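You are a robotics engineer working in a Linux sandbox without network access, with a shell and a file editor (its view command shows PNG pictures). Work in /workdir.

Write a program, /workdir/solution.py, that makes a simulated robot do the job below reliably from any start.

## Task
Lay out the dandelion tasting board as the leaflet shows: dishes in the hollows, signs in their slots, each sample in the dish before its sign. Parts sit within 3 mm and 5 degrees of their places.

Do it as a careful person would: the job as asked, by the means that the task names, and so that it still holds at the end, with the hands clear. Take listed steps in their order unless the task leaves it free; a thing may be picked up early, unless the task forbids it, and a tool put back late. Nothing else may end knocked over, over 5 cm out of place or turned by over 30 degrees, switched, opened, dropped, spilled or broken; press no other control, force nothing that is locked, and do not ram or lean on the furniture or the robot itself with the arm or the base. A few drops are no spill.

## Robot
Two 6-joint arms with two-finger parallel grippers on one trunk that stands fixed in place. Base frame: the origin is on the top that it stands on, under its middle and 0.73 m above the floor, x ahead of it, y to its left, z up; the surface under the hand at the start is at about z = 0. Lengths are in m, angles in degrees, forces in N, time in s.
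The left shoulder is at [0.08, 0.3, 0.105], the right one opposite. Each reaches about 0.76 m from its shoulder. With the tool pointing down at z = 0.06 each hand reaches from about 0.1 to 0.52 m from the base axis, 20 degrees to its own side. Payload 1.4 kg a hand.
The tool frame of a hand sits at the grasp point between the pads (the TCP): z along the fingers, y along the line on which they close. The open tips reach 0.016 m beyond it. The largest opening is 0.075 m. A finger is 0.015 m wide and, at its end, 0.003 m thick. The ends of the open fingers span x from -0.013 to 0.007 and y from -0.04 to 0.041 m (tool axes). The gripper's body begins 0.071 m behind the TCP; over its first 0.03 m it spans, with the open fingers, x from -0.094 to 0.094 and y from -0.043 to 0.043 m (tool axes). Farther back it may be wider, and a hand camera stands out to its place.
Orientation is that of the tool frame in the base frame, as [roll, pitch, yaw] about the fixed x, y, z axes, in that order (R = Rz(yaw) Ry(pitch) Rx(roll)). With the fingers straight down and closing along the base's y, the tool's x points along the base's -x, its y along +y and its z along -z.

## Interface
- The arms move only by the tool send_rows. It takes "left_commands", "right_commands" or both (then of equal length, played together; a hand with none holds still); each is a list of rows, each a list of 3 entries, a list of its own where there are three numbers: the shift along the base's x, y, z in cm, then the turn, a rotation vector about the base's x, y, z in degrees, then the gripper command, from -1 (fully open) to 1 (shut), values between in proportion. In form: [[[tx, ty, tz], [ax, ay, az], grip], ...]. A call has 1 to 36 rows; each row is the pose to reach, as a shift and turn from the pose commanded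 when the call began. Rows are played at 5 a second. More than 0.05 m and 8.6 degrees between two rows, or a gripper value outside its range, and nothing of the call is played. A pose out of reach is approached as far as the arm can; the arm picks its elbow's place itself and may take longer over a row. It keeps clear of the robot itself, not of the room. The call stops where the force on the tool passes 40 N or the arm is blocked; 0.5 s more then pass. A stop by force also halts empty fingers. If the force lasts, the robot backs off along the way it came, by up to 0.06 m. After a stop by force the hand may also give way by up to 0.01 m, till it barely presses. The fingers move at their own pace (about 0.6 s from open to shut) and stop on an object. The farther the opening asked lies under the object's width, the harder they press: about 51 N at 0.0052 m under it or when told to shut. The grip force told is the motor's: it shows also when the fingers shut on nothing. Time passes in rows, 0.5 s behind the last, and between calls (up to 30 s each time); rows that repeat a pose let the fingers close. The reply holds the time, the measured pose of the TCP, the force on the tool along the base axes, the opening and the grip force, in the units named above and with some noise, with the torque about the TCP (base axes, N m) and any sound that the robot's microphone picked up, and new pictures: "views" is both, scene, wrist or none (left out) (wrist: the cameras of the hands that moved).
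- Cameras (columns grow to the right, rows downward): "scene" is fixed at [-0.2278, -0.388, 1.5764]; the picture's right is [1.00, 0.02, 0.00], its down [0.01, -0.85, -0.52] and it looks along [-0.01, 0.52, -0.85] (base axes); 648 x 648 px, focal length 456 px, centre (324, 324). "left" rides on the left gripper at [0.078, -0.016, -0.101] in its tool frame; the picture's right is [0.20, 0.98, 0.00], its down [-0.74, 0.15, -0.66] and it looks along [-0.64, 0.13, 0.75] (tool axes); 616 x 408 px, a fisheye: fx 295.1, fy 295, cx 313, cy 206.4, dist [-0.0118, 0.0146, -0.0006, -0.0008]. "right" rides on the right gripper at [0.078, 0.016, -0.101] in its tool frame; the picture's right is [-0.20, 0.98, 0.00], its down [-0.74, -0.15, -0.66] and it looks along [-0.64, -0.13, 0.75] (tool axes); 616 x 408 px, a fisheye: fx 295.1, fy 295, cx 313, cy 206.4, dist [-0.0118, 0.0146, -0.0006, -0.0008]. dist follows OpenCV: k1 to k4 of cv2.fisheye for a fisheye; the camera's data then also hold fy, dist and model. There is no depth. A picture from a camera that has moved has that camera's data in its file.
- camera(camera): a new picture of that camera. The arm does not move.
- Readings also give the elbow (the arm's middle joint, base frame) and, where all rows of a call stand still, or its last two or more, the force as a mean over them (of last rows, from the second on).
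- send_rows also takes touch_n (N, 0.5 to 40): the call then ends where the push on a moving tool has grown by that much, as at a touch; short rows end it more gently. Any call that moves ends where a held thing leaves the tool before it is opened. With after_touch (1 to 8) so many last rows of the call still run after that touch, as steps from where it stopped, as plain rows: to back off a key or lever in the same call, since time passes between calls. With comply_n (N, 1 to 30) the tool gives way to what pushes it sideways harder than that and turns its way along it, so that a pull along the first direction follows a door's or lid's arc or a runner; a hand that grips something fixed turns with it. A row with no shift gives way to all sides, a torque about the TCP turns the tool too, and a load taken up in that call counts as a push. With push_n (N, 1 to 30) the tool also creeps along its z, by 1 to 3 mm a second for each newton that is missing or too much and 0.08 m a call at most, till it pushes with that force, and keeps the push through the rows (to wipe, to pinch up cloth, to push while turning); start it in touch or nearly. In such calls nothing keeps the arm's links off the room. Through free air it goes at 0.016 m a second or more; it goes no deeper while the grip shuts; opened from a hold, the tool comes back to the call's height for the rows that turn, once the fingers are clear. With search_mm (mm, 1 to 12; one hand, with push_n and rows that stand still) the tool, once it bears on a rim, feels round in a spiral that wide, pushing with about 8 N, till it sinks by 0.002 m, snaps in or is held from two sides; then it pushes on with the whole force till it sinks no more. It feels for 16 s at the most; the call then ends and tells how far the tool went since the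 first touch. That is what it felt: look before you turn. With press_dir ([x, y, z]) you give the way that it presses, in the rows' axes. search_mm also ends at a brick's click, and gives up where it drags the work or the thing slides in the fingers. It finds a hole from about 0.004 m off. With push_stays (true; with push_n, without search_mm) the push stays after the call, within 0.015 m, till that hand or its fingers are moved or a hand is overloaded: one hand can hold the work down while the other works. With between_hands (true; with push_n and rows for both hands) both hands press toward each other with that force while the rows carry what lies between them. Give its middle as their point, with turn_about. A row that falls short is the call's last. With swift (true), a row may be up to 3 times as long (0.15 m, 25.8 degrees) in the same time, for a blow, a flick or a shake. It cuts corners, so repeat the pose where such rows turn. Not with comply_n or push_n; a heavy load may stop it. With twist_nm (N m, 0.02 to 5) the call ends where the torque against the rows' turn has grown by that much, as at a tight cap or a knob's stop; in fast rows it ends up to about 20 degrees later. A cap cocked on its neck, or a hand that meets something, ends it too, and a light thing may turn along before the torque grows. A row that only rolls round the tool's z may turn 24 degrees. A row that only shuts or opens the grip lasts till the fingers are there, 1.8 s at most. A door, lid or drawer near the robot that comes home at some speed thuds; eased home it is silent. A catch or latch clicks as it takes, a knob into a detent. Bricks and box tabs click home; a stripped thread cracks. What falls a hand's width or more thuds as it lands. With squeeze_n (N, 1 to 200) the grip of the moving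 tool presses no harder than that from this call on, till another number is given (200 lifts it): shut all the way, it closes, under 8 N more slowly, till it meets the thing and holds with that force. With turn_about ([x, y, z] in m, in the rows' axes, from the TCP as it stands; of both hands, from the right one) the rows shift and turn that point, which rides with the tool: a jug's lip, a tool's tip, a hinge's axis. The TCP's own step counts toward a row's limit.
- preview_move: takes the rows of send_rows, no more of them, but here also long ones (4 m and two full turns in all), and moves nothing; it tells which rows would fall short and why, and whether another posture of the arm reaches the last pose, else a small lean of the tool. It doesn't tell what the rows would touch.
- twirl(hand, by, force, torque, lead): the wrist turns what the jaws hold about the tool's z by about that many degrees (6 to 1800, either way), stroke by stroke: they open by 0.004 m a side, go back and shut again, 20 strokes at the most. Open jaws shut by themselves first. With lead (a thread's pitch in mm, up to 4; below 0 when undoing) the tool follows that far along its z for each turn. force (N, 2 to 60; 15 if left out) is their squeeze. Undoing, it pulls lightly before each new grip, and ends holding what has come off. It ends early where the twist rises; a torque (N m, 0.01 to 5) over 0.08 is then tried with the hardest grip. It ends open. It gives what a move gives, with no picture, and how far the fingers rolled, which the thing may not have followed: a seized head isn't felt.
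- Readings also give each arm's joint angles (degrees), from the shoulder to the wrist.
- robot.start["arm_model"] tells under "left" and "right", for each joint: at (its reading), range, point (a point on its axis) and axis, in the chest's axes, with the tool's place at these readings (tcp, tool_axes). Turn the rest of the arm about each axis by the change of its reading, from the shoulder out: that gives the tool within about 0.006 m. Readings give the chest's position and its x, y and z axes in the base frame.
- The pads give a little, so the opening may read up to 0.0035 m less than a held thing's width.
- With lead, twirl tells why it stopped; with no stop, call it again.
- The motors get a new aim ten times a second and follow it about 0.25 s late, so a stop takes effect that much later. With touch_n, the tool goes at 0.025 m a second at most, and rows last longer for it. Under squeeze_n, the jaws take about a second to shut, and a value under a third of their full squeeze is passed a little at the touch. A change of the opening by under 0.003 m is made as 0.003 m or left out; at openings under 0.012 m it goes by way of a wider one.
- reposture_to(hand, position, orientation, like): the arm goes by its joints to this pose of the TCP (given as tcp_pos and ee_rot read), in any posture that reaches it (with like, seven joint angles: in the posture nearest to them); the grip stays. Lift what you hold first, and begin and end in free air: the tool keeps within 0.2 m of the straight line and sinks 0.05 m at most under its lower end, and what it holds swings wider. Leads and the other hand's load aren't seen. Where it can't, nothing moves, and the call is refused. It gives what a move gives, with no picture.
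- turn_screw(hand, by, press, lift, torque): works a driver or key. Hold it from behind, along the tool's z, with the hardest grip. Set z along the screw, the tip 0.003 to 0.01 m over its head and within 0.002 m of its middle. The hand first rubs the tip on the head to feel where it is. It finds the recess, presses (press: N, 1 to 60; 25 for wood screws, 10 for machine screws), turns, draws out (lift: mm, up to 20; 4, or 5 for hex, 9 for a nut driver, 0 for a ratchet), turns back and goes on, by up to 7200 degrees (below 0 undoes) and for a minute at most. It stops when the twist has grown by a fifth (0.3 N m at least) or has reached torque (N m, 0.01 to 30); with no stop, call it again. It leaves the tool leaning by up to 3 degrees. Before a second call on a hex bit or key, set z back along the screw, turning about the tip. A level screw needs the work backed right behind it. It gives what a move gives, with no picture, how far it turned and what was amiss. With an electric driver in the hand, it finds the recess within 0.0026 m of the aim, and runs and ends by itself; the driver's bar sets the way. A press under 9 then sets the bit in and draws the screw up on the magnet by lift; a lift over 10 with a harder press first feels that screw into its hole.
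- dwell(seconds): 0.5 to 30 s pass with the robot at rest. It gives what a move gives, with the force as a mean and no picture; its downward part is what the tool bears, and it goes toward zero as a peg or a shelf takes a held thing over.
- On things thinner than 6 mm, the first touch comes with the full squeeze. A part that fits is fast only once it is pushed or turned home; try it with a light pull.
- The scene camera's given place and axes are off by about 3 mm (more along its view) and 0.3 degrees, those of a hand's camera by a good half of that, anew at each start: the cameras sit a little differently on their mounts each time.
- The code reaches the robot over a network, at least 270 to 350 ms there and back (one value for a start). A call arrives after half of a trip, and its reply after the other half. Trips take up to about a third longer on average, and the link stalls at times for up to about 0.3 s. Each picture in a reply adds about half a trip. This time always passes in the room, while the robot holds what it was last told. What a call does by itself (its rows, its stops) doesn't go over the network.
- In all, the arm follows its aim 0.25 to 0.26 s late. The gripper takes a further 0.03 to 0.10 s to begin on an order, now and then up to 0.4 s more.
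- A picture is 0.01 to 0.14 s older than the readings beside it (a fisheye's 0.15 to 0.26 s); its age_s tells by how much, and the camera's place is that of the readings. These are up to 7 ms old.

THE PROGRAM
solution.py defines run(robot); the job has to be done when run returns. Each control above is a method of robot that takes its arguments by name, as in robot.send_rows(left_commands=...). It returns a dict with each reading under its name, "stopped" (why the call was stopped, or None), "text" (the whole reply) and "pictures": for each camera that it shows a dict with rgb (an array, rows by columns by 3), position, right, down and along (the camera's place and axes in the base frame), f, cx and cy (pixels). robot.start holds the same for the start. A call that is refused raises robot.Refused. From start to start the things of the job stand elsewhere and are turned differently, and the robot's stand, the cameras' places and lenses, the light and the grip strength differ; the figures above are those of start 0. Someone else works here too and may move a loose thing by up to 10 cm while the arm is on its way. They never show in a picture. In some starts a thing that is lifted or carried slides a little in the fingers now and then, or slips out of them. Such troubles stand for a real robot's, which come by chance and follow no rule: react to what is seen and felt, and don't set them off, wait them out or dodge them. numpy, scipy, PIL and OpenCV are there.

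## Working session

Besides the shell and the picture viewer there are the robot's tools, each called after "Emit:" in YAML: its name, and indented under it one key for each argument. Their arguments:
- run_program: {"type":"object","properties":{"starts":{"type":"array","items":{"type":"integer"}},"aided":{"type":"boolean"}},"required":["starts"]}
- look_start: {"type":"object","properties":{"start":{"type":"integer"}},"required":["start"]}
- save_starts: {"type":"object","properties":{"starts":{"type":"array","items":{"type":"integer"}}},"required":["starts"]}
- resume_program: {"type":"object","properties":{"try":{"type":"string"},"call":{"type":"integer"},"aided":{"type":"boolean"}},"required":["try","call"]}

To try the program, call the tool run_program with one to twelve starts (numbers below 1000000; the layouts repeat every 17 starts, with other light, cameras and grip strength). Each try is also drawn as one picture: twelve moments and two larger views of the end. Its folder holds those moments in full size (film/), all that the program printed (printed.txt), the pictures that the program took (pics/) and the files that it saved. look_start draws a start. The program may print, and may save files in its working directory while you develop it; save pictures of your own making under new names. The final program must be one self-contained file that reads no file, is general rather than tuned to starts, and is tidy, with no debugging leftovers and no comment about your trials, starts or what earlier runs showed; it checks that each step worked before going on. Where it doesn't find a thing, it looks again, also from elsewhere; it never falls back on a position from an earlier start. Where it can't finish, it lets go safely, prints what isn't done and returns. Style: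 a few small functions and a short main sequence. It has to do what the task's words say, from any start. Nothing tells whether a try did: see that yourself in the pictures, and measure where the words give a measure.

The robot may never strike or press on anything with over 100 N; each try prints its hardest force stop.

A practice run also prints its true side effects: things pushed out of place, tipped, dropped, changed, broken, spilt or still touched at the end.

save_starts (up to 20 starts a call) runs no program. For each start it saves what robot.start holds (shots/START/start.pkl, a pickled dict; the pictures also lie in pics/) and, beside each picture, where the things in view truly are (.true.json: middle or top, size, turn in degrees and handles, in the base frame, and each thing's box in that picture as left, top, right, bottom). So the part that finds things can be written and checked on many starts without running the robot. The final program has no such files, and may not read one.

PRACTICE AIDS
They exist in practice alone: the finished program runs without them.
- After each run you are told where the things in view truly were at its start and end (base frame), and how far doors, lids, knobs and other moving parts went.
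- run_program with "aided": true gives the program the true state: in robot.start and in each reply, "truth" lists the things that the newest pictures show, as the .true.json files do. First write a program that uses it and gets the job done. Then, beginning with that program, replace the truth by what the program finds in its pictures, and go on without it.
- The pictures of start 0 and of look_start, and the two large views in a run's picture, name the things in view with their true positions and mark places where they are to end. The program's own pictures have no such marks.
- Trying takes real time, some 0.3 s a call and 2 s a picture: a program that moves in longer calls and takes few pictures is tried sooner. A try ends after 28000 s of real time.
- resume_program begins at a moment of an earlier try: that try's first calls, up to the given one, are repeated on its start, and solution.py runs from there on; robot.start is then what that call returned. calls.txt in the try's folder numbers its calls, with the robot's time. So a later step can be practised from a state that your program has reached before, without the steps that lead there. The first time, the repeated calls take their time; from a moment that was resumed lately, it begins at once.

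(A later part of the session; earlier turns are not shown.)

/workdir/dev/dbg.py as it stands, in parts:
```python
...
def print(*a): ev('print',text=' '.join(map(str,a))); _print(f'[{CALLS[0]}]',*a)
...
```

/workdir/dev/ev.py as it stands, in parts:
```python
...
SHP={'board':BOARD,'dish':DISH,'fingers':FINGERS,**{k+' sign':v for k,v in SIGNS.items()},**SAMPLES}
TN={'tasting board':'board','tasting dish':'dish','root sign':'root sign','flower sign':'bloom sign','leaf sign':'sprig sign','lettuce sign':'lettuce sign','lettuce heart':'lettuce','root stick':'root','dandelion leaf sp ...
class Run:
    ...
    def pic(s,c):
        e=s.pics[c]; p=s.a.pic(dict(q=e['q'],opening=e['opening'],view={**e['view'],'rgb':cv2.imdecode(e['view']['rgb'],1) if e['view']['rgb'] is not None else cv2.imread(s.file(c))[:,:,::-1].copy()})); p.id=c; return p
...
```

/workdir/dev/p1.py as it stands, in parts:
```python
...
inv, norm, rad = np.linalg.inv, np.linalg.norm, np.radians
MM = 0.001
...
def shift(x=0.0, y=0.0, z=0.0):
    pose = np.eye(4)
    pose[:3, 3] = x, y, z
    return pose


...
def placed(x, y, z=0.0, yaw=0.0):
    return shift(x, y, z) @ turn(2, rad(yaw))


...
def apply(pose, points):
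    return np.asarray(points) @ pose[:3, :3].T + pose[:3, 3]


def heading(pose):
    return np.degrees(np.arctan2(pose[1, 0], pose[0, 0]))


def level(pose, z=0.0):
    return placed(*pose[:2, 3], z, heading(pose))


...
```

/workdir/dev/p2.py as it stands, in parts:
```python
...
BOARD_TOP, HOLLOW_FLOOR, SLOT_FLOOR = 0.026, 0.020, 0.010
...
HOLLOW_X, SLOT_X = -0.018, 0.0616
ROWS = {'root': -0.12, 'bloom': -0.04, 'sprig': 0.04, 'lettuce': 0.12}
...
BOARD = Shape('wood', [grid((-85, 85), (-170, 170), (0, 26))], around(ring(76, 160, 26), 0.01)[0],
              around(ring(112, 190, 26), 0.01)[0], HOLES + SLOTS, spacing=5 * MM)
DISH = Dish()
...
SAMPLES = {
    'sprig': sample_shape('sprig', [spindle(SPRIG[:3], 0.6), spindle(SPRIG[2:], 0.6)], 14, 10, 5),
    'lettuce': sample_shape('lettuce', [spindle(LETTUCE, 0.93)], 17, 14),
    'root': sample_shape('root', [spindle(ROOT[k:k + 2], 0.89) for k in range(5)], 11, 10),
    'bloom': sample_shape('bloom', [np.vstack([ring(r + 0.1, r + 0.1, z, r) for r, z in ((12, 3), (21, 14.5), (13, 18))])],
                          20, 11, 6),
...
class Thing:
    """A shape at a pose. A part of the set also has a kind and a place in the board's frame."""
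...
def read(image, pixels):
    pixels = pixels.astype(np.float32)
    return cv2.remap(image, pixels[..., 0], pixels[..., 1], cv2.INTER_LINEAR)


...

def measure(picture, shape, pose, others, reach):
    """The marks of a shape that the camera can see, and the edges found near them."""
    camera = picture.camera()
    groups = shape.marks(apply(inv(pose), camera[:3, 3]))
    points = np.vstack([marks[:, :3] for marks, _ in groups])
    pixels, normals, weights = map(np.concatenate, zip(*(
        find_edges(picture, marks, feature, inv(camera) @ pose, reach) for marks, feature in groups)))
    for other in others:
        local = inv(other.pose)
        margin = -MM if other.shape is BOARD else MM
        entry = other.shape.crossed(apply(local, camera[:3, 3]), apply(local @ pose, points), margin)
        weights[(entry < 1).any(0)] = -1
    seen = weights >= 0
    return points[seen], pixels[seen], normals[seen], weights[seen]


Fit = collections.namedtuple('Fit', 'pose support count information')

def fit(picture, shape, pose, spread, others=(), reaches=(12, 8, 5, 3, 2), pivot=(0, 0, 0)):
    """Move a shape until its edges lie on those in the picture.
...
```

```bash
cd /workdir/dev; cat p5.py dbg.py; echo ------; cat evl.py; echo -----; cat lg.py; echo ----; cat t25.py; echo ----; cat t26.py; echo; echo ---; cat t27.py
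```

```text
# ---------------------------------------------------------------- moving things

NUDGES = [(0, 0), (1.5, 0), (-1.5, 0), (0, 1.5), (0, -1.5), (3, 0), (-3, 0)]  # mm, to feel for a hole


def grasp_frame(bench, part):
    """The frame to grasp a part by: in a dish the fingers have room only along its walls."""
    dish = bench.dish_under(part, part.pose)
    if dish is None or part.name == 'bloom':
        return part.pose
    local = inv(dish.pose) @ part.pose
    return dish.pose @ placed(local[0, 3], 0, local[2, 3] + 2.5 * MM, 180 * round(heading(local) / 180))


def take_hold(bench, part, grasp):
    """Close in on a part, looking again on the way down, and grip it."""
    arm, guess = bench.arm, part.pose

    def look_again(picture):
        seen = bench.refit(part, picture, guess)
        if seen.support < 0.55:
            raise Trouble(f'the {part.name} is no longer where it was')
        part.pose = seen.pose
        return grasp_frame(bench, part) @ grasp.tool

    arm.gap = grasp.gap
    tool = look_again(bench.go(above(arm, grasp_frame(bench, part) @ grasp.tool, 0.06)))
    tool = look_again(arm.settle(shift(z=CLEAR) @ tool, 1))
    for learn in (0.6, 0.3, 0):
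        tool = look_again(arm.settle(tool, learn))
        if apart(arm.pose(), tool)[0] < 2 * MM:
            break
    arm.grip(0, part.kind.squeeze)
    bench.load, bench.held, bench.source = part, inv(arm.pose()) @ part.pose, arm.pose()
    if not holds(bench):
        raise Trouble(f'the {part.name} is not between the fingers')
    if part in bench.samples:
        bench.held = inv(arm.pose()) @ bench.refit(part, arm.look(), part.pose).pose
    else:  # the pads square a part that has flat sides
        across = bench.held[:3, 1] * np.sign(bench.held[1, 1])
        bench.held = to_pose([0, 0, 0, *np.cross(across, (0, 1, 0))]) @ bench.held


def holds(bench):
    width = bench.load.kind.width if bench.load else np.inf
    return 0.6 * width < bench.arm.opening() < width + 6 * MM and bench.arm.reply['left_grip_force'] > 1.5


def sight_load(bench, picture):
    """The pose of the held part in the tool's frame, for it may slide in the fingers."""
    part, tool = bench.load, bench.arm.pose()
    if not holds(bench):
        raise Trouble(f'the {part.name} has left the fingers')

    def slid(down, pitch):
        held = shift(z=0.01 + down) @ turn(1, rad(pitch)) @ shift(z=-0.01) @ bench.held
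        return fit(picture, part.shape, tool @ held, (2.5, 1.5, 2.5, 1, 4, 1.5), bench.others(part),
                   pivot=apply(inv(held), (0, 0, 0.01)))

    seen = slid(0, 0)
    if seen.support < 0.75:
        best = max((slid(down, pitch) for down in (0, 5 * MM) for pitch in (-30, -15, 0, 15, 30)),
                   key=lambda other: other.support)
        if best.support > seen.support + 0.1:
            seen, bench.held = best, inv(tool) @ best.pose
    if seen.support < 0.45:
        raise Trouble(f'the {part.name} has shifted in the fingers')
    part.pose = seen.pose
    return inv(tool) @ seen.pose


def rise(arm, height):
    start = arm.pose_at(arm.aim)
    arm.play(arm.line_to(shift(z=CLEAR) @ start, 0.012))
    arm.slide(above(arm, start, height), 0.02)


def carry_to(bench, goal):
    """Lift the held part and lower it to a goal, steering by what the camera sees."""
    arm, part = bench.arm, bench.load
    spin = inv(bench.board.pose @ part.place) @ goal
    on_board, guided = bench.board.covers(goal), part not in bench.samples

    def aim(picture):
        held = sight_load(bench, picture)
        tool = (bench.sight_place(part, picture) @ spin if on_board else goal) @ inv(held)
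        if not arm.reaches(tool):
            raise Trouble(f'the {part.name} cannot be put down as it is held')
        return tool

    def hover(tool, height, offset):
        for learn in (0.6, 0.5, 0.4, 0.4):
            tool = aim(arm.settle(offset @ shift(z=height) @ tool, learn))
            if norm((arm.pose() - offset @ tool)[:2, 3]) < 0.9 * MM:
                break
        return tool

    rise(arm, 0.08 if part in bench.signs else 0.065)
    tool = aim(bench.go(above(arm, goal @ inv(bench.held), 0.07 if part in bench.signs else 0.05)))
    tool = aim(arm.settle(shift(z=part.kind.depth + 0.01) @ tool, 1))
    if not on_board:
        arm.settle(tool, 0)
    elif not guided:
        tool = hover(tool, part.kind.depth + 3 * MM, np.eye(4))
        hover(tool, (4 if part.name == 'lettuce' else 1) * MM, np.eye(4))
    else:
        for nudge in NUDGES:
            offset = shift(*MM * np.array(nudge))
            tool = hover(tool, part.kind.depth + 3 * MM, offset)
            arm.settle(offset @ shift(z=-2 * MM) @ tool, 0)
            if (arm.pose() - tool)[2, 3] < 0.45 * part.kind.depth:
                return
        raise Trouble(f'the {part.name} does not go in')


def let_go(bench):
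    """Open the fingers a little and rise; where a dish's walls stop them, try again higher up."""
    arm, part = bench.arm, bench.load
    tight = part and bench.dish_under(part, part.pose)
    for _ in range(4 if part else 0):
        gap = min(arm.opening() + (3 if tight else 6) * MM, WIDEST)
        arm.grip(gap)
        if not tight or arm.opening() > gap - 0.6 * MM:
            break
        arm.grip(0, part.kind.squeeze)
        arm.settle(shift(z=2.5 * MM) @ arm.pose_at(arm.aim), 0)
    bench.load = None
    rise(arm, 0.065)


def draw_holder(bench):
    """If some sign is hard to reach, draw the holder a little closer by its nearest sign."""
    arm, holder, kind = bench.arm, bench.holder, KINDS['sign']
    signs = [sign for sign in bench.signs if bench.in_holder(sign, sign.pose)]
    grasps = dict(enumerate(grasps_of(kind)))
    easy = {key: grasp for key, grasp in grasps.items() if grasp.cost < 15}
    if all(usable(arm, kind, sign.pose, easy, []) for sign in signs):
        return

    def stretch(change, sign):
        tool = shift(z=CLEAR) @ change @ sign.pose @ grasps[0].tool
        return norm(tool[:3, 3] - tool[:3, :3] @ HAND - BASE)

    def is_free(change):
        ways = [between(holder.pose, change @ holder.pose, share) for share in (0.5, 1)]
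        rest = [thing for thing in bench.others(holder) if thing not in signs]
        return clearance(np.vstack([apply(way, footprint(HOLDER)) for way in ways]), rest) > 8 * MM

    changes = [holder.pose @ placed(x, y, 0, yaw) @ inv(holder.pose) for yaw in range(-20, 21, 5)
               for x, y, _ in grid(range(-36, 37, 6), range(-36, 37, 6), [0]) if np.hypot(x, y) < 0.037]
    changes.sort(key=lambda change: max(stretch(change, sign) for sign in signs))
    change = next(filter(is_free, changes), np.eye(4))
    sign = min(signs, key=lambda sign: stretch(np.eye(4), sign))
    bench.find(sign)
    picks = usable(arm, kind, sign.pose, grasps, bench.obstacles(sign))
    if not picks:
        raise Trouble('the signs are out of reach')
    take_hold(bench, sign, grasps[pairs(picks, picks)[0][1]])
    start = arm.pose()
    for _ in range(2):
        arm.settle(change @ start, 0, 0.004)
    bench.follow(holder, level(arm.pose() @ inv(start) @ holder.pose))
    sign.pose = arm.pose() @ bench.held
    arm.settle(level(arm.pose() @ inv(start)) @ start, 0)
    let_go(bench)


def attempt(bench, part):
    """Look at a part, and unless it is in its place take it there or nearer. Tells if it was."""
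    if bench.in_place(part, bench.find(part)):
        return True
    pose, part.pose = part.pose, grasp_frame(bench, part)
    grasp, frame, goal = plan(bench.arm, part, bench.board.pose @ part.place, bench.obstacles(part))
    part.pose = pose @ inv(part.pose) @ frame
    take_hold(bench, part, grasp)
    carry_to(bench, goal)
    let_go(bench)
    return False


def recover(bench, trouble):
    """Put down what the hand still holds where it came from, and bring the hand up."""
    arm = bench.arm
    for _ in range(3):
        print('Trying again:', trouble)
        try:
            if holds(bench) and apart(arm.pose(), bench.source)[0] > 5 * MM:
                rise(arm, 0.065)
                bench.go(above(arm, bench.source, 0.06))
                for height in (CLEAR, 2 * MM):
                    arm.settle(shift(z=height) @ bench.source, 0.6 * (height == CLEAR))
            if bench.load:
                bench.load.pose = level(arm.pose() @ bench.held, bench.load.kind.rest)
            return let_go(bench)
        except Trouble as another:
            trouble = another


def lay(bench, part):
    """Bring one part to its place, until a look shows it there."""
    for _ in range(6):
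        try:
            if attempt(bench, part):
                return True
        except Trouble as trouble:
            recover(bench, trouble)
    return False


def run(robot):
    bench = Bench(Arm(robot))
    bench.survey()
    for part in bench.dishes + bench.signs + bench.samples:
        if part is bench.signs[0]:
            try:
                draw_holder(bench)
            except Trouble as trouble:
                recover(bench, trouble)
        if not lay(bench, part):
            print('not done:', part.name)


# ================= development harness (not part of the final program)
import pickle, sys, time, traceback
EV=[]; CALLS=[0]; TR={}; SH={id(BOARD):'board',id(DISH):'dish',id(FINGERS):'fingers',**{id(v):k+' sign' for k,v in SIGNS.items()},**{id(v):k for k,v in SAMPLES.items()}}
TN={'tasting board':'board','tasting dish':'dish','root sign':'root sign','flower sign':'bloom sign','leaf sign':'sprig sign','lettuce sign':'lettuce sign','lettuce heart':'lettuce','root stick':'root','dandelion leaf sprig':'sprig','dandelion bloom':'bloom'}
def ev(kind,**k): EV.append(dict(kind=kind,call=CALLS[0],**k))
class Spy:
    def __init__(s,r): s.r=r; s.start=r.start; s.Refused=r.Refused
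    def __getattr__(s,n):
        def call(**k):
            r=getattr(s.r,n)(**k); CALLS[0]+=1
            ev('call',reply={a:b for a,b in r.items() if a not in('pictures','truth')},n=len(k.get('left_commands',())),who=[f.name for f in traceback.extract_stack(limit=7)[:-1]])
            return r
        return call
_pi=Picture.__init__
def _pinit(s,arm):
    _pi(s,arm); s.id=CALLS[0]; ev('pic',view={**s.view,'rgb':None},n=CALLS[0]-(RESUME[1] if RESUME else 0),q=s.joints,opening=arm.opening(),truth=arm.reply.get('truth'))
Picture.__init__=_pinit
_fit=fit
def fit(picture,shape,pose,spread,others=(),*a,**k):
    f=_fit(picture,shape,pose,spread,others,*a,**k)
    ev('fit',pic=picture.id,shape=SH.get(id(shape)),start=pose,pose=f.pose,support=f.support,count=f.count,spread=spread,args=a,kw=k,others=[(SH.get(id(o.shape),o.name),o.pose) for o in others],who=sys._getframe(1).f_code.co_name)
    return f
_reach=Arm.settle
def _r(s,goal,*a,**k):
    out=_reach(s,goal,*a,**k); ev('reach',miss=(s.pose()-goal)[:3,3],goal=goal,who=sys._getframe(1).f_code.co_name,sag=s.sag); return out
Arm.settle=_r
_print=print
def print(*a): ev('print',text=' '.join(map(str,a))); _print(f'[{CALLS[0]}]',*a)
BENCH=[]; _bi=Bench.__init__
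def _binit(s,arm): _bi(s,arm); BENCH.append(s)
Bench.__init__=_binit
def snapshot(b): return dict(errors=b.arm.errors,first=b.arm.first_joints,mount=b.arm.given_mount,board=b.board.pose,holder=b.holder.pose,parts=[p.pose for p in b.parts],signs=[p.name for p in b.signs],arm={k:getattr(b.arm,k) for k in ('aim','sent','sag','gap','slack','squeeze')})
_lay=lay
def lay(b,part,*a):
    ev('lay',name=part.name,state=snapshot(b))
    if ONLY and not ONLY(b,part): return True
    return _lay(b,part,*a)
def report(truth):
    T=[(TN[t['name']],t) for t in truth if t['name'] in TN]; b=[t for n,t in T if n=='board'][0]; B=placed(*b['centre'][:2],0,b['yaw']+90); o=[]
    for n,t in sorted(T,key=lambda a:(a[0]!='dish','sign' not in a[0],a[1]['centre'][1])):
        if n=='board': continue
        p=apply(inv(B),t['centre'])*1000; y=min(ROWS.values(),key=lambda y:abs(y*1000-p[1])) if n=='dish' else ROWS[n.split()[0]]
        a=t['yaw']-b['yaw']-(90 if n in SAMPLES else 0); per=180 if n=='dish' else 360
        d=p[:2]-[1000*(SLOT_X if 'sign' in n else HOLLOW_X),y*1000]
        o.append(f"{n[:3]}{'S' if 'sign' in n else ''}"+('--' if norm(d)>60 else f"({d[0]:.1f},{d[1]:.1f},z{t['foot_top_z'][0]*1000:.0f},{(a+per/2)%per-per/2:.0f}d,t{t['tilt']})"))
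    _print(' '.join(o))
ONLY=None; RESUME=None
_run=run
def run(robot):
    spy=Spy(robot); t0=time.process_time()
    if RESUME:
        old=pickle.load(open(f'/workdir/runs/{RESUME[0]}/ev.pkl','rb'))['ev']; st=[e for e in old if e['kind']=='lay' and e['call']==RESUME[1]][0]['state']; CALLS[0]=RESUME[1]
        def survey(b):
            a=b.arm; a.first_joints,a.given_mount=st['first'],st['mount']; a.__dict__.update(st['arm']); a.set_errors(st['errors']); b.board.pose=st['board']; b.holder.pose=st['holder']; b.signs.sort(key=lambda s:st['signs'].index(s.name))
            for p,q in zip(b.parts,st['parts']): p.pose=q
        Bench.survey=survey
    try: _run(spy)
    except Exception: _print(traceback.format_exc()[-900:])
    r=robot.send_rows(right_commands=[[[0,0,0],[0,0,0],-1]],views='both')
    for e in EV:
        for t in e.get('truth') or ():
            if t['name']!='tasting dish': TR[t['name']]=t
    if 'truth' in r:
        names={t['name'] for t in r['truth']}; report(list(r['truth'])+[t for n,t in TR.items() if n not in names])
    pickle.dump(dict(ev=EV,state=snapshot(BENCH[0]),end=r.get('truth')),open('ev.pkl','wb'))
    _print('calls',CALLS[0],'pics',sum(e['kind']=='pic' for e in EV),'cpu %.0f'%(time.process_time()-t0))
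------
exec(open('/workdir/dev/ev.py').read().replace("__name__=='__main__'","0"))
-----
exec(open('/workdir/dev/evl.py').read())
def brief(R,lo,hi,keep=('refit','slid')):
    L={}
    for e in R.ev:
        c=e['call']
        if not lo<=c<=hi: continue
        k=e['kind']; o=L.setdefault(c,[])
        if k=='call':
            r=e['reply']; w=[x for x in e['who'] if x not in('play','_r','call','run','lay','attempt','travel','swing','settle','slide')]
            o.append('/'.join(w[-2:]))
            if 'left_opening' in r: o.append('op%.1f'%(r['left_opening']*1000)+(' g%.0f'%r['left_grip_force'] if r['left_grip_force']>1 else '')+(' F%.0f'%norm(r['left_wrist_force']) if norm(r['left_wrist_force'])>3.5 else '')+(' STOP' if r['stopped'] else '')+(' SHORT' if 'out of reach' in r['text'] else '')+(' HEARD' if 'heard' in r['text'] or 'sound' in r['text'] else ''))
        if k=='reach': o.append('miss%s z%.0f'%(str((e['miss']*1000).round(1)).replace('  ',' '),e['goal'][2,3]*1000)+(' sag%.1f'%np.degrees(np.abs(e['sag']).max()) if np.abs(e['sag']).max()>rad(1.2) else ''))
        if k=='print': o.append('PRINT '+e['text'][:60])
        if k=='lay': o.append('LAY '+e['name'])
        if k=='fit' and e['who'] in keep and e['pic']==c and sum('<' in x for x in o)<1:
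            t=R.truth(c,e['shape'],e['pose']); x=''
            if t:
                m=apply(e['pose'],(0,0,SHP[e['shape']].high[2]/2)); x='e%s y%.0f t%s/%.0f'%(str(((m-t['centre'])*1000).round().astype(int)).replace('  ',' '),(heading(e['pose'])-t['yaw']-(0 if e['shape'] in SAMPLES else 90)+180)%360-180,t.get('tilt'),np.degrees(np.arccos(min(1,e['pose'][2,2]))))
            o.append('<%.2f %s>'%(e['support'],x))
    for c,o in L.items(): print(c,*o)
if __name__=='__main__':
    R=Run(sys.argv[1]); a=[int(v) for v in sys.argv[2:]]
    for lo,hi in zip(a[::2],a[1::2]): brief(R,lo,hi); print()
----
exec(open('/workdir/dev/evl.py').read())
def trel(R,c,shape,near):
    T=R.pics[c]['truth']; b=[t for t in T if t['name']=='tasting board']; t=R.truth(c,shape,near)
    if not b or not t: return None
    B=placed(*b[0]['centre'][:2],0,b[0]['yaw']+90); return apply(inv(B),t['centre'])*1000,t
def checks(R):
    by={}
    for e in R.ev:
        if e['kind']=='fit': by.setdefault(e['call'],[]).append(e)
    for c,F in by.items():
        w=[f['who'] for f in F]
        if 'refit' in w and 'sight_board' in w:
            k=w.index('sight_board'); b=F[k]; C=[f for f in F[:k] if f['who']=='refit']
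            if C: yield c,(C[0] if C[0]['support']>.8 else max(C,key=lambda f:f['support'])),b,(F[k+1] if len(F)>k+1 and F[k+1]['who']=='sight_place' else None),len(C)
if __name__=='__main__':
  for n in sys.argv[2:]:
    R=Run(n)
    for c,f,b,d,nc in checks(R):
        if sys.argv[1] not in f['shape']: continue
        p=apply(inv(b['pose'])@f['pose'],(0,0,SHP[f['shape']].high[2]/2))*1000; t=trel(R,c,f['shape'],f['pose'])
        y=min(ROWS.values(),key=lambda y:abs(y*1000-p[1]))*1000; o=np.array([SLOT_X*1000 if 'sign' in f['shape'] else -18,y,0])
        print(n[4:],c,f['shape'],'s%.2f n%d c%d'%(f['support'],f['count'],nc),'est',(p-o).round(1),np.degrees(to_step(inv(b['pose'])@f['pose'])[3:]).round(1),'true',t and ((t[0]-o).round(1),t[1].get('tilt')),'board s%.2f'%b['support'])
----
exec(open('/workdir/dev/evl.py').read())
def crops(items,sc=4,size=(400,400),n=4):
    ims=[]
    for name,c,shape in items:
        R=RR.get(name) or RR.setdefault(name,Run(name)); p=R.pic(c)
        F=[e for e in R.ev if e['kind']=='fit' and e['pic']==c and e['shape']==shape]
        f=F[0] if F[0]['support']>.8 else max(F,key=lambda e:e['support'])
        im=overlay(p,[(SHP[shape],f['pose'],(255,0,255))],sc,size); cv2.putText(im,f"{name[4:]} {c} {f['who']} {f['support']:.2f}",(3,14),0,.5,(255,255,0),1); ims.append(im)
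    sheet(ims,n)
RR={}

---
exec(open('/workdir/dev/evl.py').read())
def rel(R,c,name):
    T=R.pics[c]['truth']; b=[t for t in T if t['name']=='tasting board']; t=[t for t in T if TN.get(t['name'])==name]
    if not b or not t: return None
    B=placed(*b[0]['centre'][:2],0,b[0]['yaw']+90); t=t[0]
    p=apply(inv(B),t['centre'])*1000-[-18,ROWS[name]*1000,0]
    D=[apply(inv(B),d['centre'])*1000-[-18,ROWS[name]*1000,0] for d in T if d['name']=='tasting dish']; d=min(D,key=norm) if D else np.zeros(3)
    return p,(t['yaw']-b[0]['yaw']-90+180)%360-180,t['tilt'],d,t['foot_top_z'][0]*1000
def carries(R):
    cur=None; name=None
    for e in R.ev:
        if e['kind']=='lay': name=e['name']
        if e['kind']!='call' or 'left_opening' not in e['reply']: continue
        w=e['who']; r=e['reply']
        if 'take_hold' in w and 'grip' in w: cur=dict(name=name,c0=e['call'],ops=[],w=r['left_opening']*1000,g=r['left_grip_force'])
        elif cur and 'let_go' in w: cur['c1']=e['call']; cur['rel']=r['left_opening']*1000; cur['rec']='recover' in w; yield cur; cur=None
        elif cur: cur['ops'].append((e['call'],r['left_opening']*1000,r['stopped'],[x for x in w if x in('rise','go','hover','carry_to','recover')][-1:]))
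if __name__=='__main__':
  out=[]
  for n in sorted(glob.glob(f'/workdir/runs/{sys.argv[1]}*')):
    R=Run(os.path.basename(n))
    for k in carries(R):
        if k['name'] not in SAMPLES or k['w']<12: continue
        ch=[]; last=k['w']
        for c,o,s,w in k['ops']:
            if abs(o-last)>0.7: ch.append(f"{c}{(w or ['-'])[0][0]}:{o:.1f}"); last=o
        nxt=[c for c in R.pics if c>k['c1']]; r=nxt and rel(R,nxt[0],k['name'])
        x='' if not r or norm(r[0][:2])>70 else 'at %5.1f %5.1f y%.0f t%d z%.0f dish %4.1f %4.1f'%(*r[0][:2],r[1],r[2],r[4],*r[3][:2])
        out.append((k['name'],f"{n[-2:].replace('t','')} {k['c0']} w{k['w']:.1f} g{k['g']:.0f} {' '.join(ch)} {'REC' if k['rec'] else ''} {x}"))
  for n in sys.argv[2:]:
    print(n); [print('  ',t) for m,t in out if m==n]
```

```bash
cd /workdir/dev; cat ev.py; echo ----; cat off.py; ls /workdir/runs | tail -30; ls /workdir/runs/017_start8; df -h /workdir | tail -1
```

```text
exec(open('/workdir/dev/off.py').read())
SHP={'board':BOARD,'dish':DISH,'fingers':FINGERS,**{k+' sign':v for k,v in SIGNS.items()},**SAMPLES}
TN={'tasting board':'board','tasting dish':'dish','root sign':'root sign','flower sign':'bloom sign','leaf sign':'sprig sign','lettuce sign':'lettuce sign','lettuce heart':'lettuce','root stick':'root','dandelion leaf sprig':'sprig','dandelion bloom':'bloom'}
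class Run:
    def __init__(s,name):
        name=sorted(glob.glob(f'/workdir/runs/{name}*'),key=len)[0]; s.name=name
        s.D=pickle.load(open(name+'/ev.pkl','rb')); s.ev=s.D['ev']; s.a=A(s.D['state']); s.pics={e['call']:e for e in s.ev if e['kind']=='pic'}
    def file(s,c):
        F=sorted((f for f in glob.glob(s.name+'/pics/*_left.png')),key=lambda f:int(os.path.basename(f).split('_')[0]))[1:]; return F[list(s.pics).index(c)]
    def pic(s,c):
        e=s.pics[c]; p=s.a.pic(dict(q=e['q'],opening=e['opening'],view={**e['view'],'rgb':cv2.imdecode(e['view']['rgb'],1) if e['view']['rgb'] is not None else cv2.imread(s.file(c))[:,:,::-1].copy()})); p.id=c; return p
    def truth(s,c,shape,near):
        T=[t for t in s.pics[c]['truth'] or () if TN.get(t['name'])==shape]
        return min(T,key=lambda t:norm(np.array(t['centre'][:2])-near[:2,3]),default=None)
    def log(s,lo=0,hi=9999,fits=True,calls=False):
        for e in s.ev:
            if not lo<=e['call']<=hi: continue
            k=e['kind']
            if k=='lay': print(e['call'],'LAY',e['name'])
            if k=='print': print(e['call'],'PRINT',e['text'])
            if k=='reach': print(e['call'],'  settle',e.get('who'),e['miss']*1000,'goal',e['goal'][:3,3]*1000,'tilt %.0f'%np.degrees(np.arccos(-e['goal'][2,2])))
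            if k=='call' and (calls or e['reply']['stopped'] or 'heard' in e['reply']['text'] or 'grip' in e['who']):
                r=e['reply']; print(e['call'],'   call',e['n'],'/'.join(e['who'][-4:-1]),np.array(r['left_tcp_pos'])*1000,'F',r['left_wrist_force'],'op',r['left_opening'],r['left_grip_force'],r['stopped'] or '')
            if k=='fit' and e['who'] not in ('<listcomp>','<genexpr>','mount_error','sightings') and e['pic']==e['call'] and fits:
                t=s.truth(e['pic'],e['shape'],e['pose']); x=''
                if t:
                    c=apply(e['pose'],(0,0,SHP[e['shape']].high[2]/2)); x='err %s %.1f tilt %s/%.1f'%((c-t['centre'])*1000,(heading(e['pose'])-t['yaw']-(0 if e['shape'] in SAMPLES else 90)+90)%180-90,t.get('tilt'),np.degrees(np.arccos(min(1,e['pose'][2,2]))))
                print(e['call'],'  fit',e['who'],e['shape'],'s%.2f n%d'%(e['support'],e['count']),'moved',err(e['start'],e['pose']).round(1),x)
    def show(s,calls,sc=1,crop=None,n=3):
        ims=[]
        for c in calls:
            p=s.pic(c); F=[e for e in s.ev if e['kind']=='fit' and e['pic']==c and e['shape']!='fingers']
            im=overlay(p,[(SHP[e['shape']],e['pose'],(255,0,255) if e['shape']!='board' else (0,255,255)) for e in F],sc,None)
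            if crop: x,y,w,h=[int(v*sc) for v in crop]; im=im[y:y+h,x:x+w].copy()
            cv2.putText(im,str(c),(3,14),0,.5,(255,255,0),1); ims.append(im)
        sheet(ims,n)
if __name__=='__main__' and len(sys.argv)>1:
    R=Run(sys.argv[1]); R.log(*[int(v) for v in sys.argv[2:]])
----
import pickle,glob,time,sys,os
os.chdir('/workdir/dev')
for f in ('p1.py','p2.py','p3.py','p4.py','p5.py'):
    if os.path.exists(f): exec(compile(open(f).read(),f,'exec'))
np.set_printoptions(precision=2,suppress=True,linewidth=200)
class A(Arm):
    def __init__(s,D,cal=True): s.first_joints=D['first']; s.given_mount=D['mount']; s.set_errors(D['errors'] if cal else np.zeros(18))
    def true_joints(s): return s.q
    def pic(s,sh): s.q=sh['q']; s.reply={'pictures':{'left':sh['view']},'left_opening':sh['opening']}; return Picture(s)
def true_things(D):
    out=[]
    for t in D['truth']:
        n=t['name']; c=t['centre']
        sh={'tasting board':BOARD,'tasting dish':DISH,'root sign':SIGNS['root'],'flower sign':SIGNS['bloom'],'leaf sign':SIGNS['sprig'],'lettuce sign':SIGNS['lettuce'],'lettuce heart':SAMPLES['lettuce'],'root stick':SAMPLES['root'],'dandelion leaf sprig':SAMPLES['sprig'],'dandelion bloom':SAMPLES['bloom']}.get(n)
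        if sh: out.append(Thing(n,sh,placed(c[0],c[1],t['foot_top_z'][0],t['yaw']+(0 if sh in SAMPLES.values() else 90))))
    return out
def err(a,b):
    s=to_step(inv(a)@b); return np.r_[s[:3]*1000,np.degrees(s[3:])]
def overlay(pic,items,sc=2,crop=None,mask=False):
    im=pic.view['rgb'].copy()
    if mask: im[pic.free==0]//=2
    im=cv2.resize(im,None,fx=sc,fy=sc,interpolation=cv2.INTER_CUBIC); cam=pic.camera(); U=[]
    for sh,T,col in items:
        P=np.vstack([m[:,:3] for m,_ in sh.marks(apply(inv(T),cam[:3,3]))])
        u=(pic.pixels(apply(inv(cam)@T,P))+.5)*sc-.5; U.append(u)
        for p in u: cv2.circle(im,tuple(int(v) for v in p.round()),1,col,-1)
    if crop:
        c=(U[0].min(0)+U[0].max(0))/2; return cv2.getRectSubPix(im,crop,tuple(float(v) for v in c))
    return im
def sheet(ims,n,name='m.png'):
    ims=list(ims)+[np.zeros_like(ims[0])]*(-len(ims)%n)
    cv2.imwrite(name,np.vstack([np.hstack(ims[k:k+n]) for k in range(0,len(ims),n)])[:,:,::-1])
def sets(): return [(p[2:-4],pickle.load(open(p,'rb'))) for p in sorted(glob.glob('ds*.pkl'))]
009_start12
009_start15
009_start2
009_start20
009_start5
009_start8
009_start9
010_start0
011_start0
011_start1
011_start15
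011_start3
012_start3
013_start12
013_start8
014_start8
015_start8
016_start8
017_start10
017_start11
017_start13
017_start14
017_start16
017_start2
017_start4
017_start5
017_start6
017_start7
017_start8
017_start9
calls.txt
ev.pkl
film
film.png
pics
printed.txt
solution.py
/dev/vda        252G  4.6G   77G   6% /
```

```bash
cd /workdir/runs; for d in 017*; do echo "== $d"; tail -12 $d/printed.txt | cut -c1-330 | grep -v '^  ' ; done
```

```text
== 017_start10
[216] Trying again: the sprig is not between the fingers
[444] not done: bloom
dis(-0.7,0.4,z20,0d,t0) dis(-0.3,0.6,z20,0d,t0) dis(0.1,0.9,z20,-1d,t0) dis(0.6,0.1,z20,-1d,t0) rooS(-1.1,-0.1,z10,0d,t3) bloS(0.3,0.2,z10,-1d,t0) sprS(0.7,0.4,z10,-1d,t0) letS(1.2,-0.3,z10,-1d,t0) roo(0.4,-0.5,z24,0d,t0) blo(1.6,1.8,z24,-109d,t0) spr(-1.0,1.8,z24,-1d,t0) let(0.6,0.1,z24,0d,t0)
calls 444 pics 250 cpu 91
== 017_start11
[415] not done: bloom
dis(-0.8,0.3,z20,0d,t0) dis(0.4,0.4,z20,0d,t0) dis(0.5,1.4,z20,0d,t0) dis(0.8,0.5,z20,-1d,t0) rooS(-1.4,0.0,z10,0d,t3) bloS(-0.2,0.1,z10,-1d,t0) sprS(0.0,0.2,z10,-1d,t0) letS(0.3,-0.8,z10,0d,t0) roo(0.2,-0.7,z24,0d,t0) blo(-1.7,2.3,z24,63d,t0) spr(-1.5,1.3,z24,-1d,t0) let(1.8,0.5,z24,-1d,t0)
calls 415 pics 241 cpu 92
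== 017_start13
Refused: row 3 steps farther than a row can; nothing moved

dis(-1.0,0.0,z20,0d,t0) dis(-1.0,0.0,z20,0d,t0) dis(-1.0,-0.0,z20,0d,t0) dis-- bloS-- letS-- sprS-- rooS-- let-- blo-- roo-- spr--
calls 92 pics 65 cpu 58
== 017_start14
Refused: row 1 steps farther than a row can; nothing moved

dis(-1.1,0.3,z20,0d,t0) dis(-1.7,1.3,z20,0d,t0) dis(-0.3,1.3,z20,-1d,t0) dis-- letS-- bloS-- rooS-- sprS-- let-- blo-- roo-- spr--
calls 163 pics 99 cpu 61
== 017_start16
[434] Trying again: stopped in row 5 (left hand): the held thing left the tool; the commanded pose is now the measured one
[437] not done: sprig
[438] Trying again: no grasp takes the lettuce to its place
[441] Trying again: no grasp takes the lettuce to its place
[444] Trying again: no grasp takes the lettuce to its place
[447] Trying again: no grasp takes the lettuce to its place
[450] Trying again: no grasp takes the lettuce to its place
[453] Trying again: no grasp takes the lettuce to its place
[455] not done: lettuce
[663] not done: bloom
dis(0.3,-1.1,z20,0d,t0) dis(-0.9,-0.0,z20,0d,t0) dis(-1.1,-0.9,z20,0d,t0) dis(-1.3,-0.8,z20,0d,t0) rooS(1.8,0.2,z10,1d,t0) bloS(0.6,0.2,z10,1d,t0) sprS(-0.6,-0.8,z10,0d,t0) letS(-0.8,0.3,z10,-1d,t0) let-- roo(-0.6,-2.1,z24,1d,t0) blo(-3.1,2.8,z24,-158d,t0) spr(-3.3,3.9,z24,6d,t0)
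calls 663 pics 381 cpu 106
== 017_start2
[60] Trying again: the dish for the sprig is no longer where it was
[154] not done: dish for the sprig
[166] Trying again: stopped in row 19 (left hand): the held thing left the tool; the commanded pose is now the measured one
[271] not done: dish for the lettuce
[609] not done: bloom
dis(-0.9,-0.3,z20,0d,t0) dis(-0.3,-0.3,z20,0d,t0) dis(-0.7,-0.3,z20,-1d,t0) dis(0.9,-0.3,z20,-1d,t0) rooS(-0.5,0.0,z10,0d,t0) bloS(-0.9,-0.9,z10,0d,t0) sprS(-0.3,-0.9,z10,-1d,t0) letS(0.3,-0.9,z10,-1d,t0) roo(-1.9,-1.4,z24,1d,t0) blo(-2.3,1.6,z24,-108d,t0) spr(-0.7,-1.3,z24,-2d,t0) let(7.9,0.8,z24,-2d,t0)
calls 609 pics 365 cpu 104
== 017_start4
[136] not done: dish for the root
[386] Trying again: the lettuce has left the fingers
[559] not done: bloom
dis(0.4,-0.5,z20,0d,t0) dis(0.7,0.7,z20,1d,t0) dis(0.1,0.9,z20,0d,t0) dis(-1.4,-0.1,z20,0d,t0) rooS(0.9,0.1,z10,0d,t0) bloS(0.3,0.2,z10,1d,t0) sprS(-0.3,1.4,z10,1d,t0) letS(-0.9,0.5,z10,0d,t0) roo(0.4,-0.5,z24,1d,t0) blo(-3.4,1.4,z24,30d,t0) spr(-1.9,0.7,z24,0d,t0) let(0.7,-0.9,z24,1d,t0)
calls 559 pics 331 cpu 101
== 017_start5
[23] Trying again: the dish for the root is no longer where it was
[30] Trying again: the dish for the root is no longer where it was
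[432] not done: bloom
dis(0.2,0.3,z20,0d,t0) dis(-0.7,1.3,z20,0d,t0) dis(0.6,0.4,z20,0d,t0) dis(-0.2,0.4,z20,-1d,t0) rooS(0.6,1.1,z10,0d,t0) bloS(0.8,0.2,z10,0d,t0) sprS(0.0,1.2,z10,-1d,t0) letS(0.2,1.2,z10,0d,t0) roo(0.2,-0.7,z24,1d,t0) blo(-0.7,1.3,z24,-149d,t0) spr(-2.4,0.3,z24,0d,t0) let(0.9,-1.5,z24,0d,t0)
calls 432 pics 251 cpu 93
== 017_start6
[390] Trying again: the lettuce cannot be put down as it is held
[403] Trying again: the lettuce is no longer where it was
[451] Trying again: the lettuce is not to be seen
[453] not done: lettuce
[483] Trying again: stopped in row 5 (left hand): the held thing left the tool; the commanded pose is now the measured one
[495] Trying again: the root is not between the fingers
[507] Trying again: the root is not between the fingers
[519] Trying again: the root is not between the fingers
[535] Trying again: the root has left the fingers
[538] not done: root
dis(0.3,1.0,z20,0d,t0) dis(0.3,1.3,z20,0d,t0) dis(-0.7,1.5,z20,0d,t0) dis(-0.5,-0.2,z20,0d,t0) rooS(1.1,0.0,z10,0d,t0) bloS(1.0,1.3,z10,0d,t0) sprS(1.1,0.6,z10,0d,t0) letS(0.1,0.8,z10,0d,t0) roo(-4.6,-11.5,z24,3d,t0) blo(1.3,1.4,z24,20d,t0) spr(-1.6,0.4,z24,0d,t0) let(0.4,0.9,z24,0d,t0)
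calls 560 pics 325 cpu 105
== 017_start7
[284] Trying again: the sprig is not between the fingers
[340] Trying again: stopped in row 4 (left hand): the held thing left the tool; the commanded pose is now the measured one
[576] not done: bloom
dis(-2.1,-0.7,z20,0d,t0) dis(0.3,0.3,z20,0d,t0) dis(-0.3,0.3,z20,-1d,t0) dis(1.1,1.3,z20,0d,t0) rooS(-0.7,-0.1,z10,-1d,t0) bloS(-0.3,-0.1,z10,0d,t0) sprS(1.1,-0.1,z10,-1d,t0) letS(1.5,-0.1,z10,-1d,t0) roo(-1.1,-0.7,z24,0d,t0) blo(-2.6,4.4,z24,65d,t0) spr(-1.3,0.3,z24,-1d,t0) let(4.1,1.3,z24,0d,t0)
calls 576 pics 345 cpu 104
== 017_start8
[725] Trying again: the root is not between the fingers
[737] Trying again: the root is not between the fingers
[740] not done: root
[749] Trying again: the bloom is not between the fingers
[761] Trying again: the bloom is not between the fingers
[773] Trying again: the bloom is not between the fingers
[785] Trying again: the bloom is not between the fingers
[797] Trying again: the bloom is not between the fingers
[809] Trying again: the bloom is not between the fingers
[812] not done: bloom
dis(-0.8,-0.7,z20,0d,t0) dis(0.4,0.4,z20,-1d,t0) dis(-0.4,0.4,z20,-1d,t0) dis(-0.2,0.4,z20,-1d,t0) rooS(-1.3,-1.0,z10,-1d,t0) bloS(-0.1,-0.9,z10,-1d,t0) sprS(0.1,-0.8,z10,-1d,t0) letS(2.3,-0.7,z10,-1d,t3) let-- blo-- roo-- spr--
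calls 812 pics 508 cpu 129
== 017_start9
[203] Trying again: stopped in row 8 (left hand): the held thing left the tool; the commanded pose is now the measured one
[222] Trying again: the sprig cannot be put down as it is held
[245] Trying again: the sprig has shifted in the fingers
[283] Trying again: stopped in row 5 (left hand): the held thing left the tool; the commanded pose is now the measured one
[295] Trying again: the sprig is not between the fingers
[298] not done: sprig
[311] Trying again: the lettuce cannot be put down as it is held
[331] Trying again: the lettuce cannot be put down as it is held
[503] Trying again: stopped in row 22 (left hand): the held thing left the tool; the commanded pose is now the measured one
[506] not done: bloom
dis(-1.7,0.3,z20,0d,t0) dis(-0.2,-0.4,z20,0d,t0) dis(-0.8,-1.2,z20,0d,t0) dis(0.6,0.1,z20,0d,t0) rooS(-0.0,-1.0,z10,0d,t0) bloS(0.4,-0.8,z10,0d,t0) sprS(-0.2,-0.6,z10,-1d,t0) letS(1.3,-1.3,z10,0d,t0) roo(-0.6,-1.6,z24,0d,t0) blo(-22.8,-8.0,z16,-39d,t42) spr(19.3,-0.8,z21,-174d,t169) let(1.6,0.1,z24,0d,t0)
calls 506 pics 281 cpu 102
```

View /workdir/runs/017_start5/film.png

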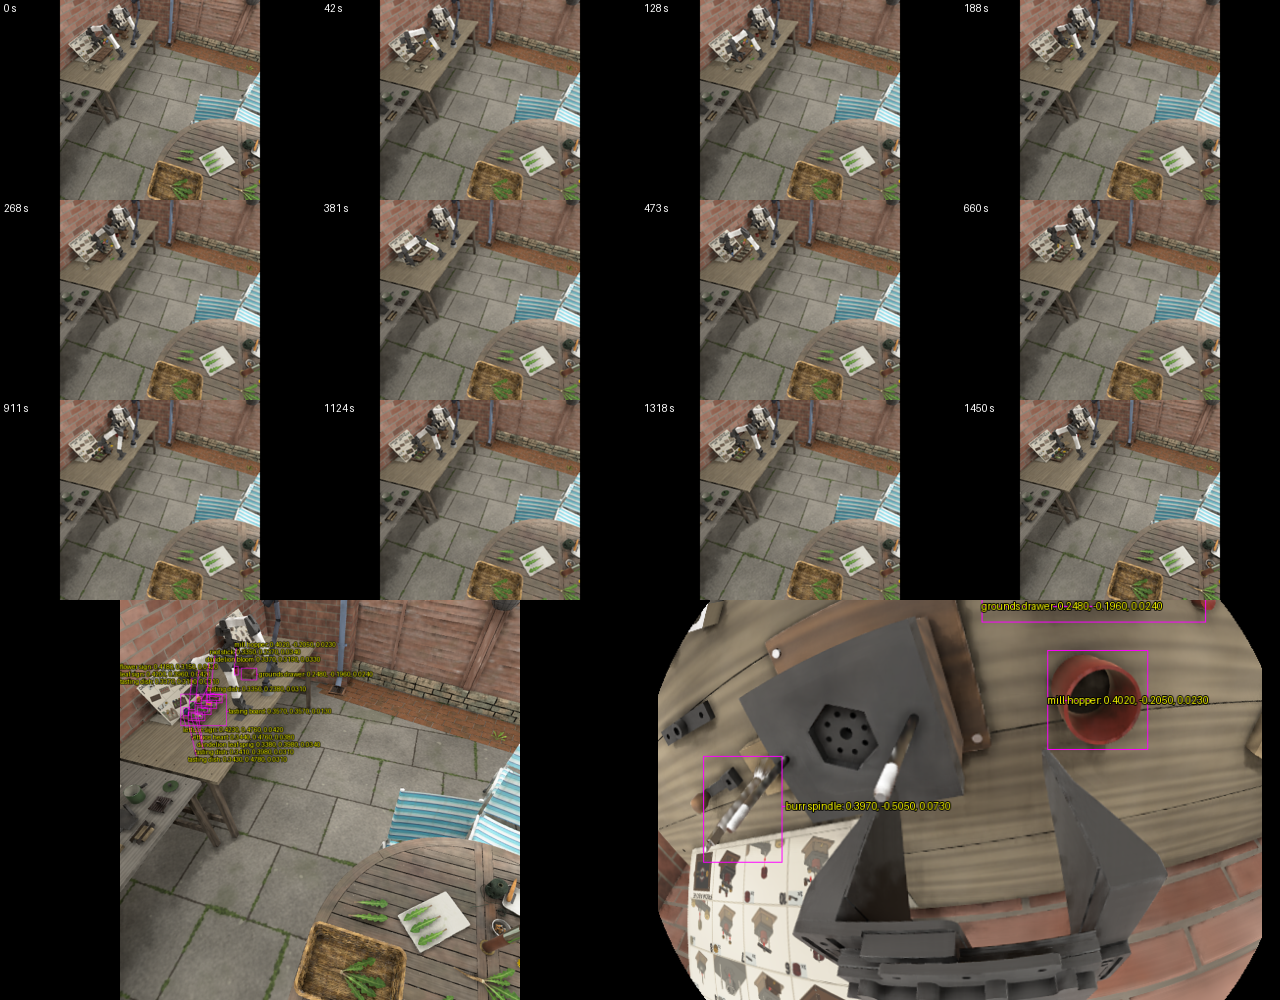

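```bash
cd /workdir/dev; cat > t28.py <<'EOF'
exec(open('/workdir/dev/evl.py').read())
def tpose(t):
    n=TN[t['name']]; return placed(*t['centre'][:2],t['foot_top_z'][0],t['yaw']+(0 if n in SAMPLES else 90))
def scene(R,c,B0,memo):
    """things at true poses, carried into the frame of the fitted board"""
    T=[t for t in R.pics[c]['truth'] if t['name'] in TN]; b=[t for t in T if t['name']=='tasting board']
    if not b: return None
    Bt=tpose(b[0]); out=[]
    for t in T:
        if t is b[0]: continue
        p=B0@inv(Bt)@tpose(t); n=TN[t['name']]
        if n=='dish':
            l=inv(B0)@p; k=min(ROWS,key=lambda k:abs(ROWS[k]-l[1,3]))
            if norm(l[:2,3]-(HOLLOW_X,ROWS[k]))<0.005 and l[2,3]<0.022: memo['dish '+k]=Thing('dish',DISH,l)
        else: memo[n]=Thing(n,SHP[n],inv(B0)@p)
    return {k:Thing(t.name,t.shape,B0@t.pose) for k,t in memo.items()}
def items(R):
    name=None; by={}
    for e in R.ev:
        if e['kind']=='lay': name=e['name']
        if e['kind']=='call': who=e['who']
        if e['kind']=='fit' and e['who']=='sight_board' and e['pic']==e['call'] and e['call'] not in by:
            by[e['call']]=1; yield e['call'],name,who,e
if __name__=='__main__':
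  src=open('p2.py').read(); m=src[src.index('def measure('):src.index('Fit = collections')]
  res={}
  for n in sorted(glob.glob('/workdir/runs/017*')):
    R=Run(os.path.basename(n)); memo={}; seen={}
    for c,name,who,e in items(R):
        S=scene(R,c,level(e['pose']),memo)
        if name not in SAMPLES or not S or 'dish '+name not in S: continue
        kind='check' if 'find' in who else 'hover' if 'hover' in who else None
        if not kind or seen.get((name,kind),0)>=2: continue
        seen[name,kind]=seen.get((name,kind),0)+1
        p=R.pic(c); B0=level(e['pose']); D=S['dish '+name]; oth=list(S.values()); board=Thing('board',BOARD,B0)
        exec(m)
        d=fit(p,DISH,B0@shift(HOLLOW_X,ROWS[name],HOLLOW_FLOOR),(3,3,1,.5,.5,1),[o for o in oth if o is not D]+[board],(8,5,3,2))
        true=(inv(B0)@D.pose)[:3,3]
        for mg in (1,2.5,4):
            exec(m.replace('else MM',f'else {mg}*MM'))
            b=fit(p,BOARD,B0,(4,4,1,.3,.3,1),oth,(8,5,3,2))
            l=inv(b.pose)@d.pose
            res.setdefault((kind,name,mg),[]).append([*((apply(l,(0,0,.022))-true-(0,0,.022))*1000),heading(l),b.support,b.count,d.support,d.count])
  for k in sorted(res): v=np.array(res[k]); print(k,len(v),'mean',v.mean(0).round(2),'sd',v.std(0)[:4].round(2),'min s',v[:,4].min().round(2))
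EOF
time python3 t28.py
```

```text
('check', 'bloom', 1) 17 mean [ -2.29   1.23  -0.19   0.11   0.67 164.29   0.91 155.35] sd [2.73 2.38 0.26 0.58] min s 0.13
('check', 'bloom', 2.5) 17 mean [ -2.54   1.33  -0.07   0.09   0.79 126.94   0.91 155.35] sd [2.13 2.53 0.25 0.52] min s 0.13
('check', 'bloom', 4) 17 mean [ -2.5    1.54   0.04   0.07   0.79 101.12   0.91 155.35] sd [2.27 2.5  0.27 0.48] min s 0.11
('check', 'lettuce', 1) 10 mean [ -0.29   0.31  -0.55  -0.3    0.76 118.4    0.92 150.7 ] sd [1.8  0.97 0.64 0.68] min s 0.22
('check', 'lettuce', 2.5) 10 mean [ -1.08  -0.16  -0.2   -0.26   0.85  77.1    0.92 150.7 ] sd [1.51 1.1  0.46 0.62] min s 0.19
('check', 'lettuce', 4) 10 mean [ -1.03  -0.39  -0.01  -0.27   0.85  70.5    0.92 150.7 ] sd [1.54 1.14 0.45 0.52] min s 0.16
('check', 'root', 1) 17 mean [ -2.81   0.89   1.01  -0.16   0.67 154.53   0.93 152.71] sd [2.03 2.21 0.7  0.37] min s 0.09
('check', 'root', 2.5) 17 mean [ -2.79   1.14   0.95  -0.17   0.77 115.76   0.93 152.71] sd [2.08 1.89 0.62 0.35] min s 0.11
('check', 'root', 4) 17 mean [ -2.77   1.23   1.05  -0.17   0.79  99.12   0.93 152.71] sd [2.18 1.98 0.69 0.32] min s 0.07
('check', 'sprig', 1) 12 mean [ -0.58   0.7   -0.25   0.08   0.66 144.     0.87 144.08] sd [1.55 0.99 0.41 0.57] min s 0.06
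('check', 'sprig', 2.5) 12 mean [ -1.47   0.86  -0.43   0.03   0.77 103.67   0.87 144.08] sd [1.3  1.17 0.44 0.62] min s 0.03
('check', 'sprig', 4) 12 mean [ -1.69   0.86  -0.42  -0.06   0.77  76.08   0.87 144.08] sd [0.94 1.09 0.37 0.58] min s 0.02
('hover', 'bloom', 1) 18 mean [ -0.26   0.44   0.06   0.01   0.82  65.39   0.98 122.56] sd [1.22 2.25 0.95 0.13] min s 0.11
('hover', 'bloom', 2.5) 18 mean [ -0.04   0.27   0.02   0.07   0.76  33.94   0.98 122.56] sd [0.91 1.8  1.14 0.15] min s 0.0
('hover', 'bloom', 4) 18 mean [ -0.08   0.33   0.21   0.07   0.22   7.61   0.98 122.56] sd [0.91 1.81 1.19 0.14] min s 0.0
('hover', 'lettuce', 1) 16 mean [  0.52  -0.32   0.96  -0.2    0.82 122.25   0.93 102.19] sd [0.67 0.76 1.43 0.41] min s 0.59
('hover', 'lettuce', 2.5) 16 mean [  0.16  -0.19   0.66  -0.1    0.9   67.12   0.93 102.19] sd [0.79 1.16 0.67 0.48] min s 0.6
('hover', 'lettuce', 4) 16 mean [  0.17  -0.04   0.49  -0.09   0.92  62.44   0.93 102.19] sd [0.8  1.43 0.7  0.49] min s 0.75
('hover', 'root', 1) 18 mean [ -1.69   0.05   0.92   0.08   0.79 152.61   0.96 107.33] sd [2.02 1.07 1.03 0.17] min s 0.43
('hover', 'root', 2.5) 18 mean [ -1.75   0.07   0.83   0.05   0.9  114.22   0.96 107.33] sd [1.99 1.08 1.04 0.12] min s 0.52
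('hover', 'root', 4) 18 mean [ -1.73   0.09   0.87   0.05   0.91 100.06   0.96 107.33] sd [2.01 1.04 1.02 0.13] min s 0.62
('hover', 'sprig', 1) 18 mean [ -0.49   0.3    0.32   0.17   0.76 147.39   0.94 105.61] sd [0.76 0.42 0.42 0.34] min s 0.51
('hover', 'sprig', 2.5) 18 mean [ -1.16  -0.33   0.4    0.09   0.9   94.     0.94 105.61] sd [0.63 0.93 0.39 0.22] min s 0.58
('hover', 'sprig', 4) 18 mean [ -1.17  -0.79   0.4    0.08   0.89  64.67   0.94 105.61] sd [0.61 0.94 0.62 0.18] min s 0.57
real	0m23.900s
user	0m23.841s
sys	0m0.132s
```

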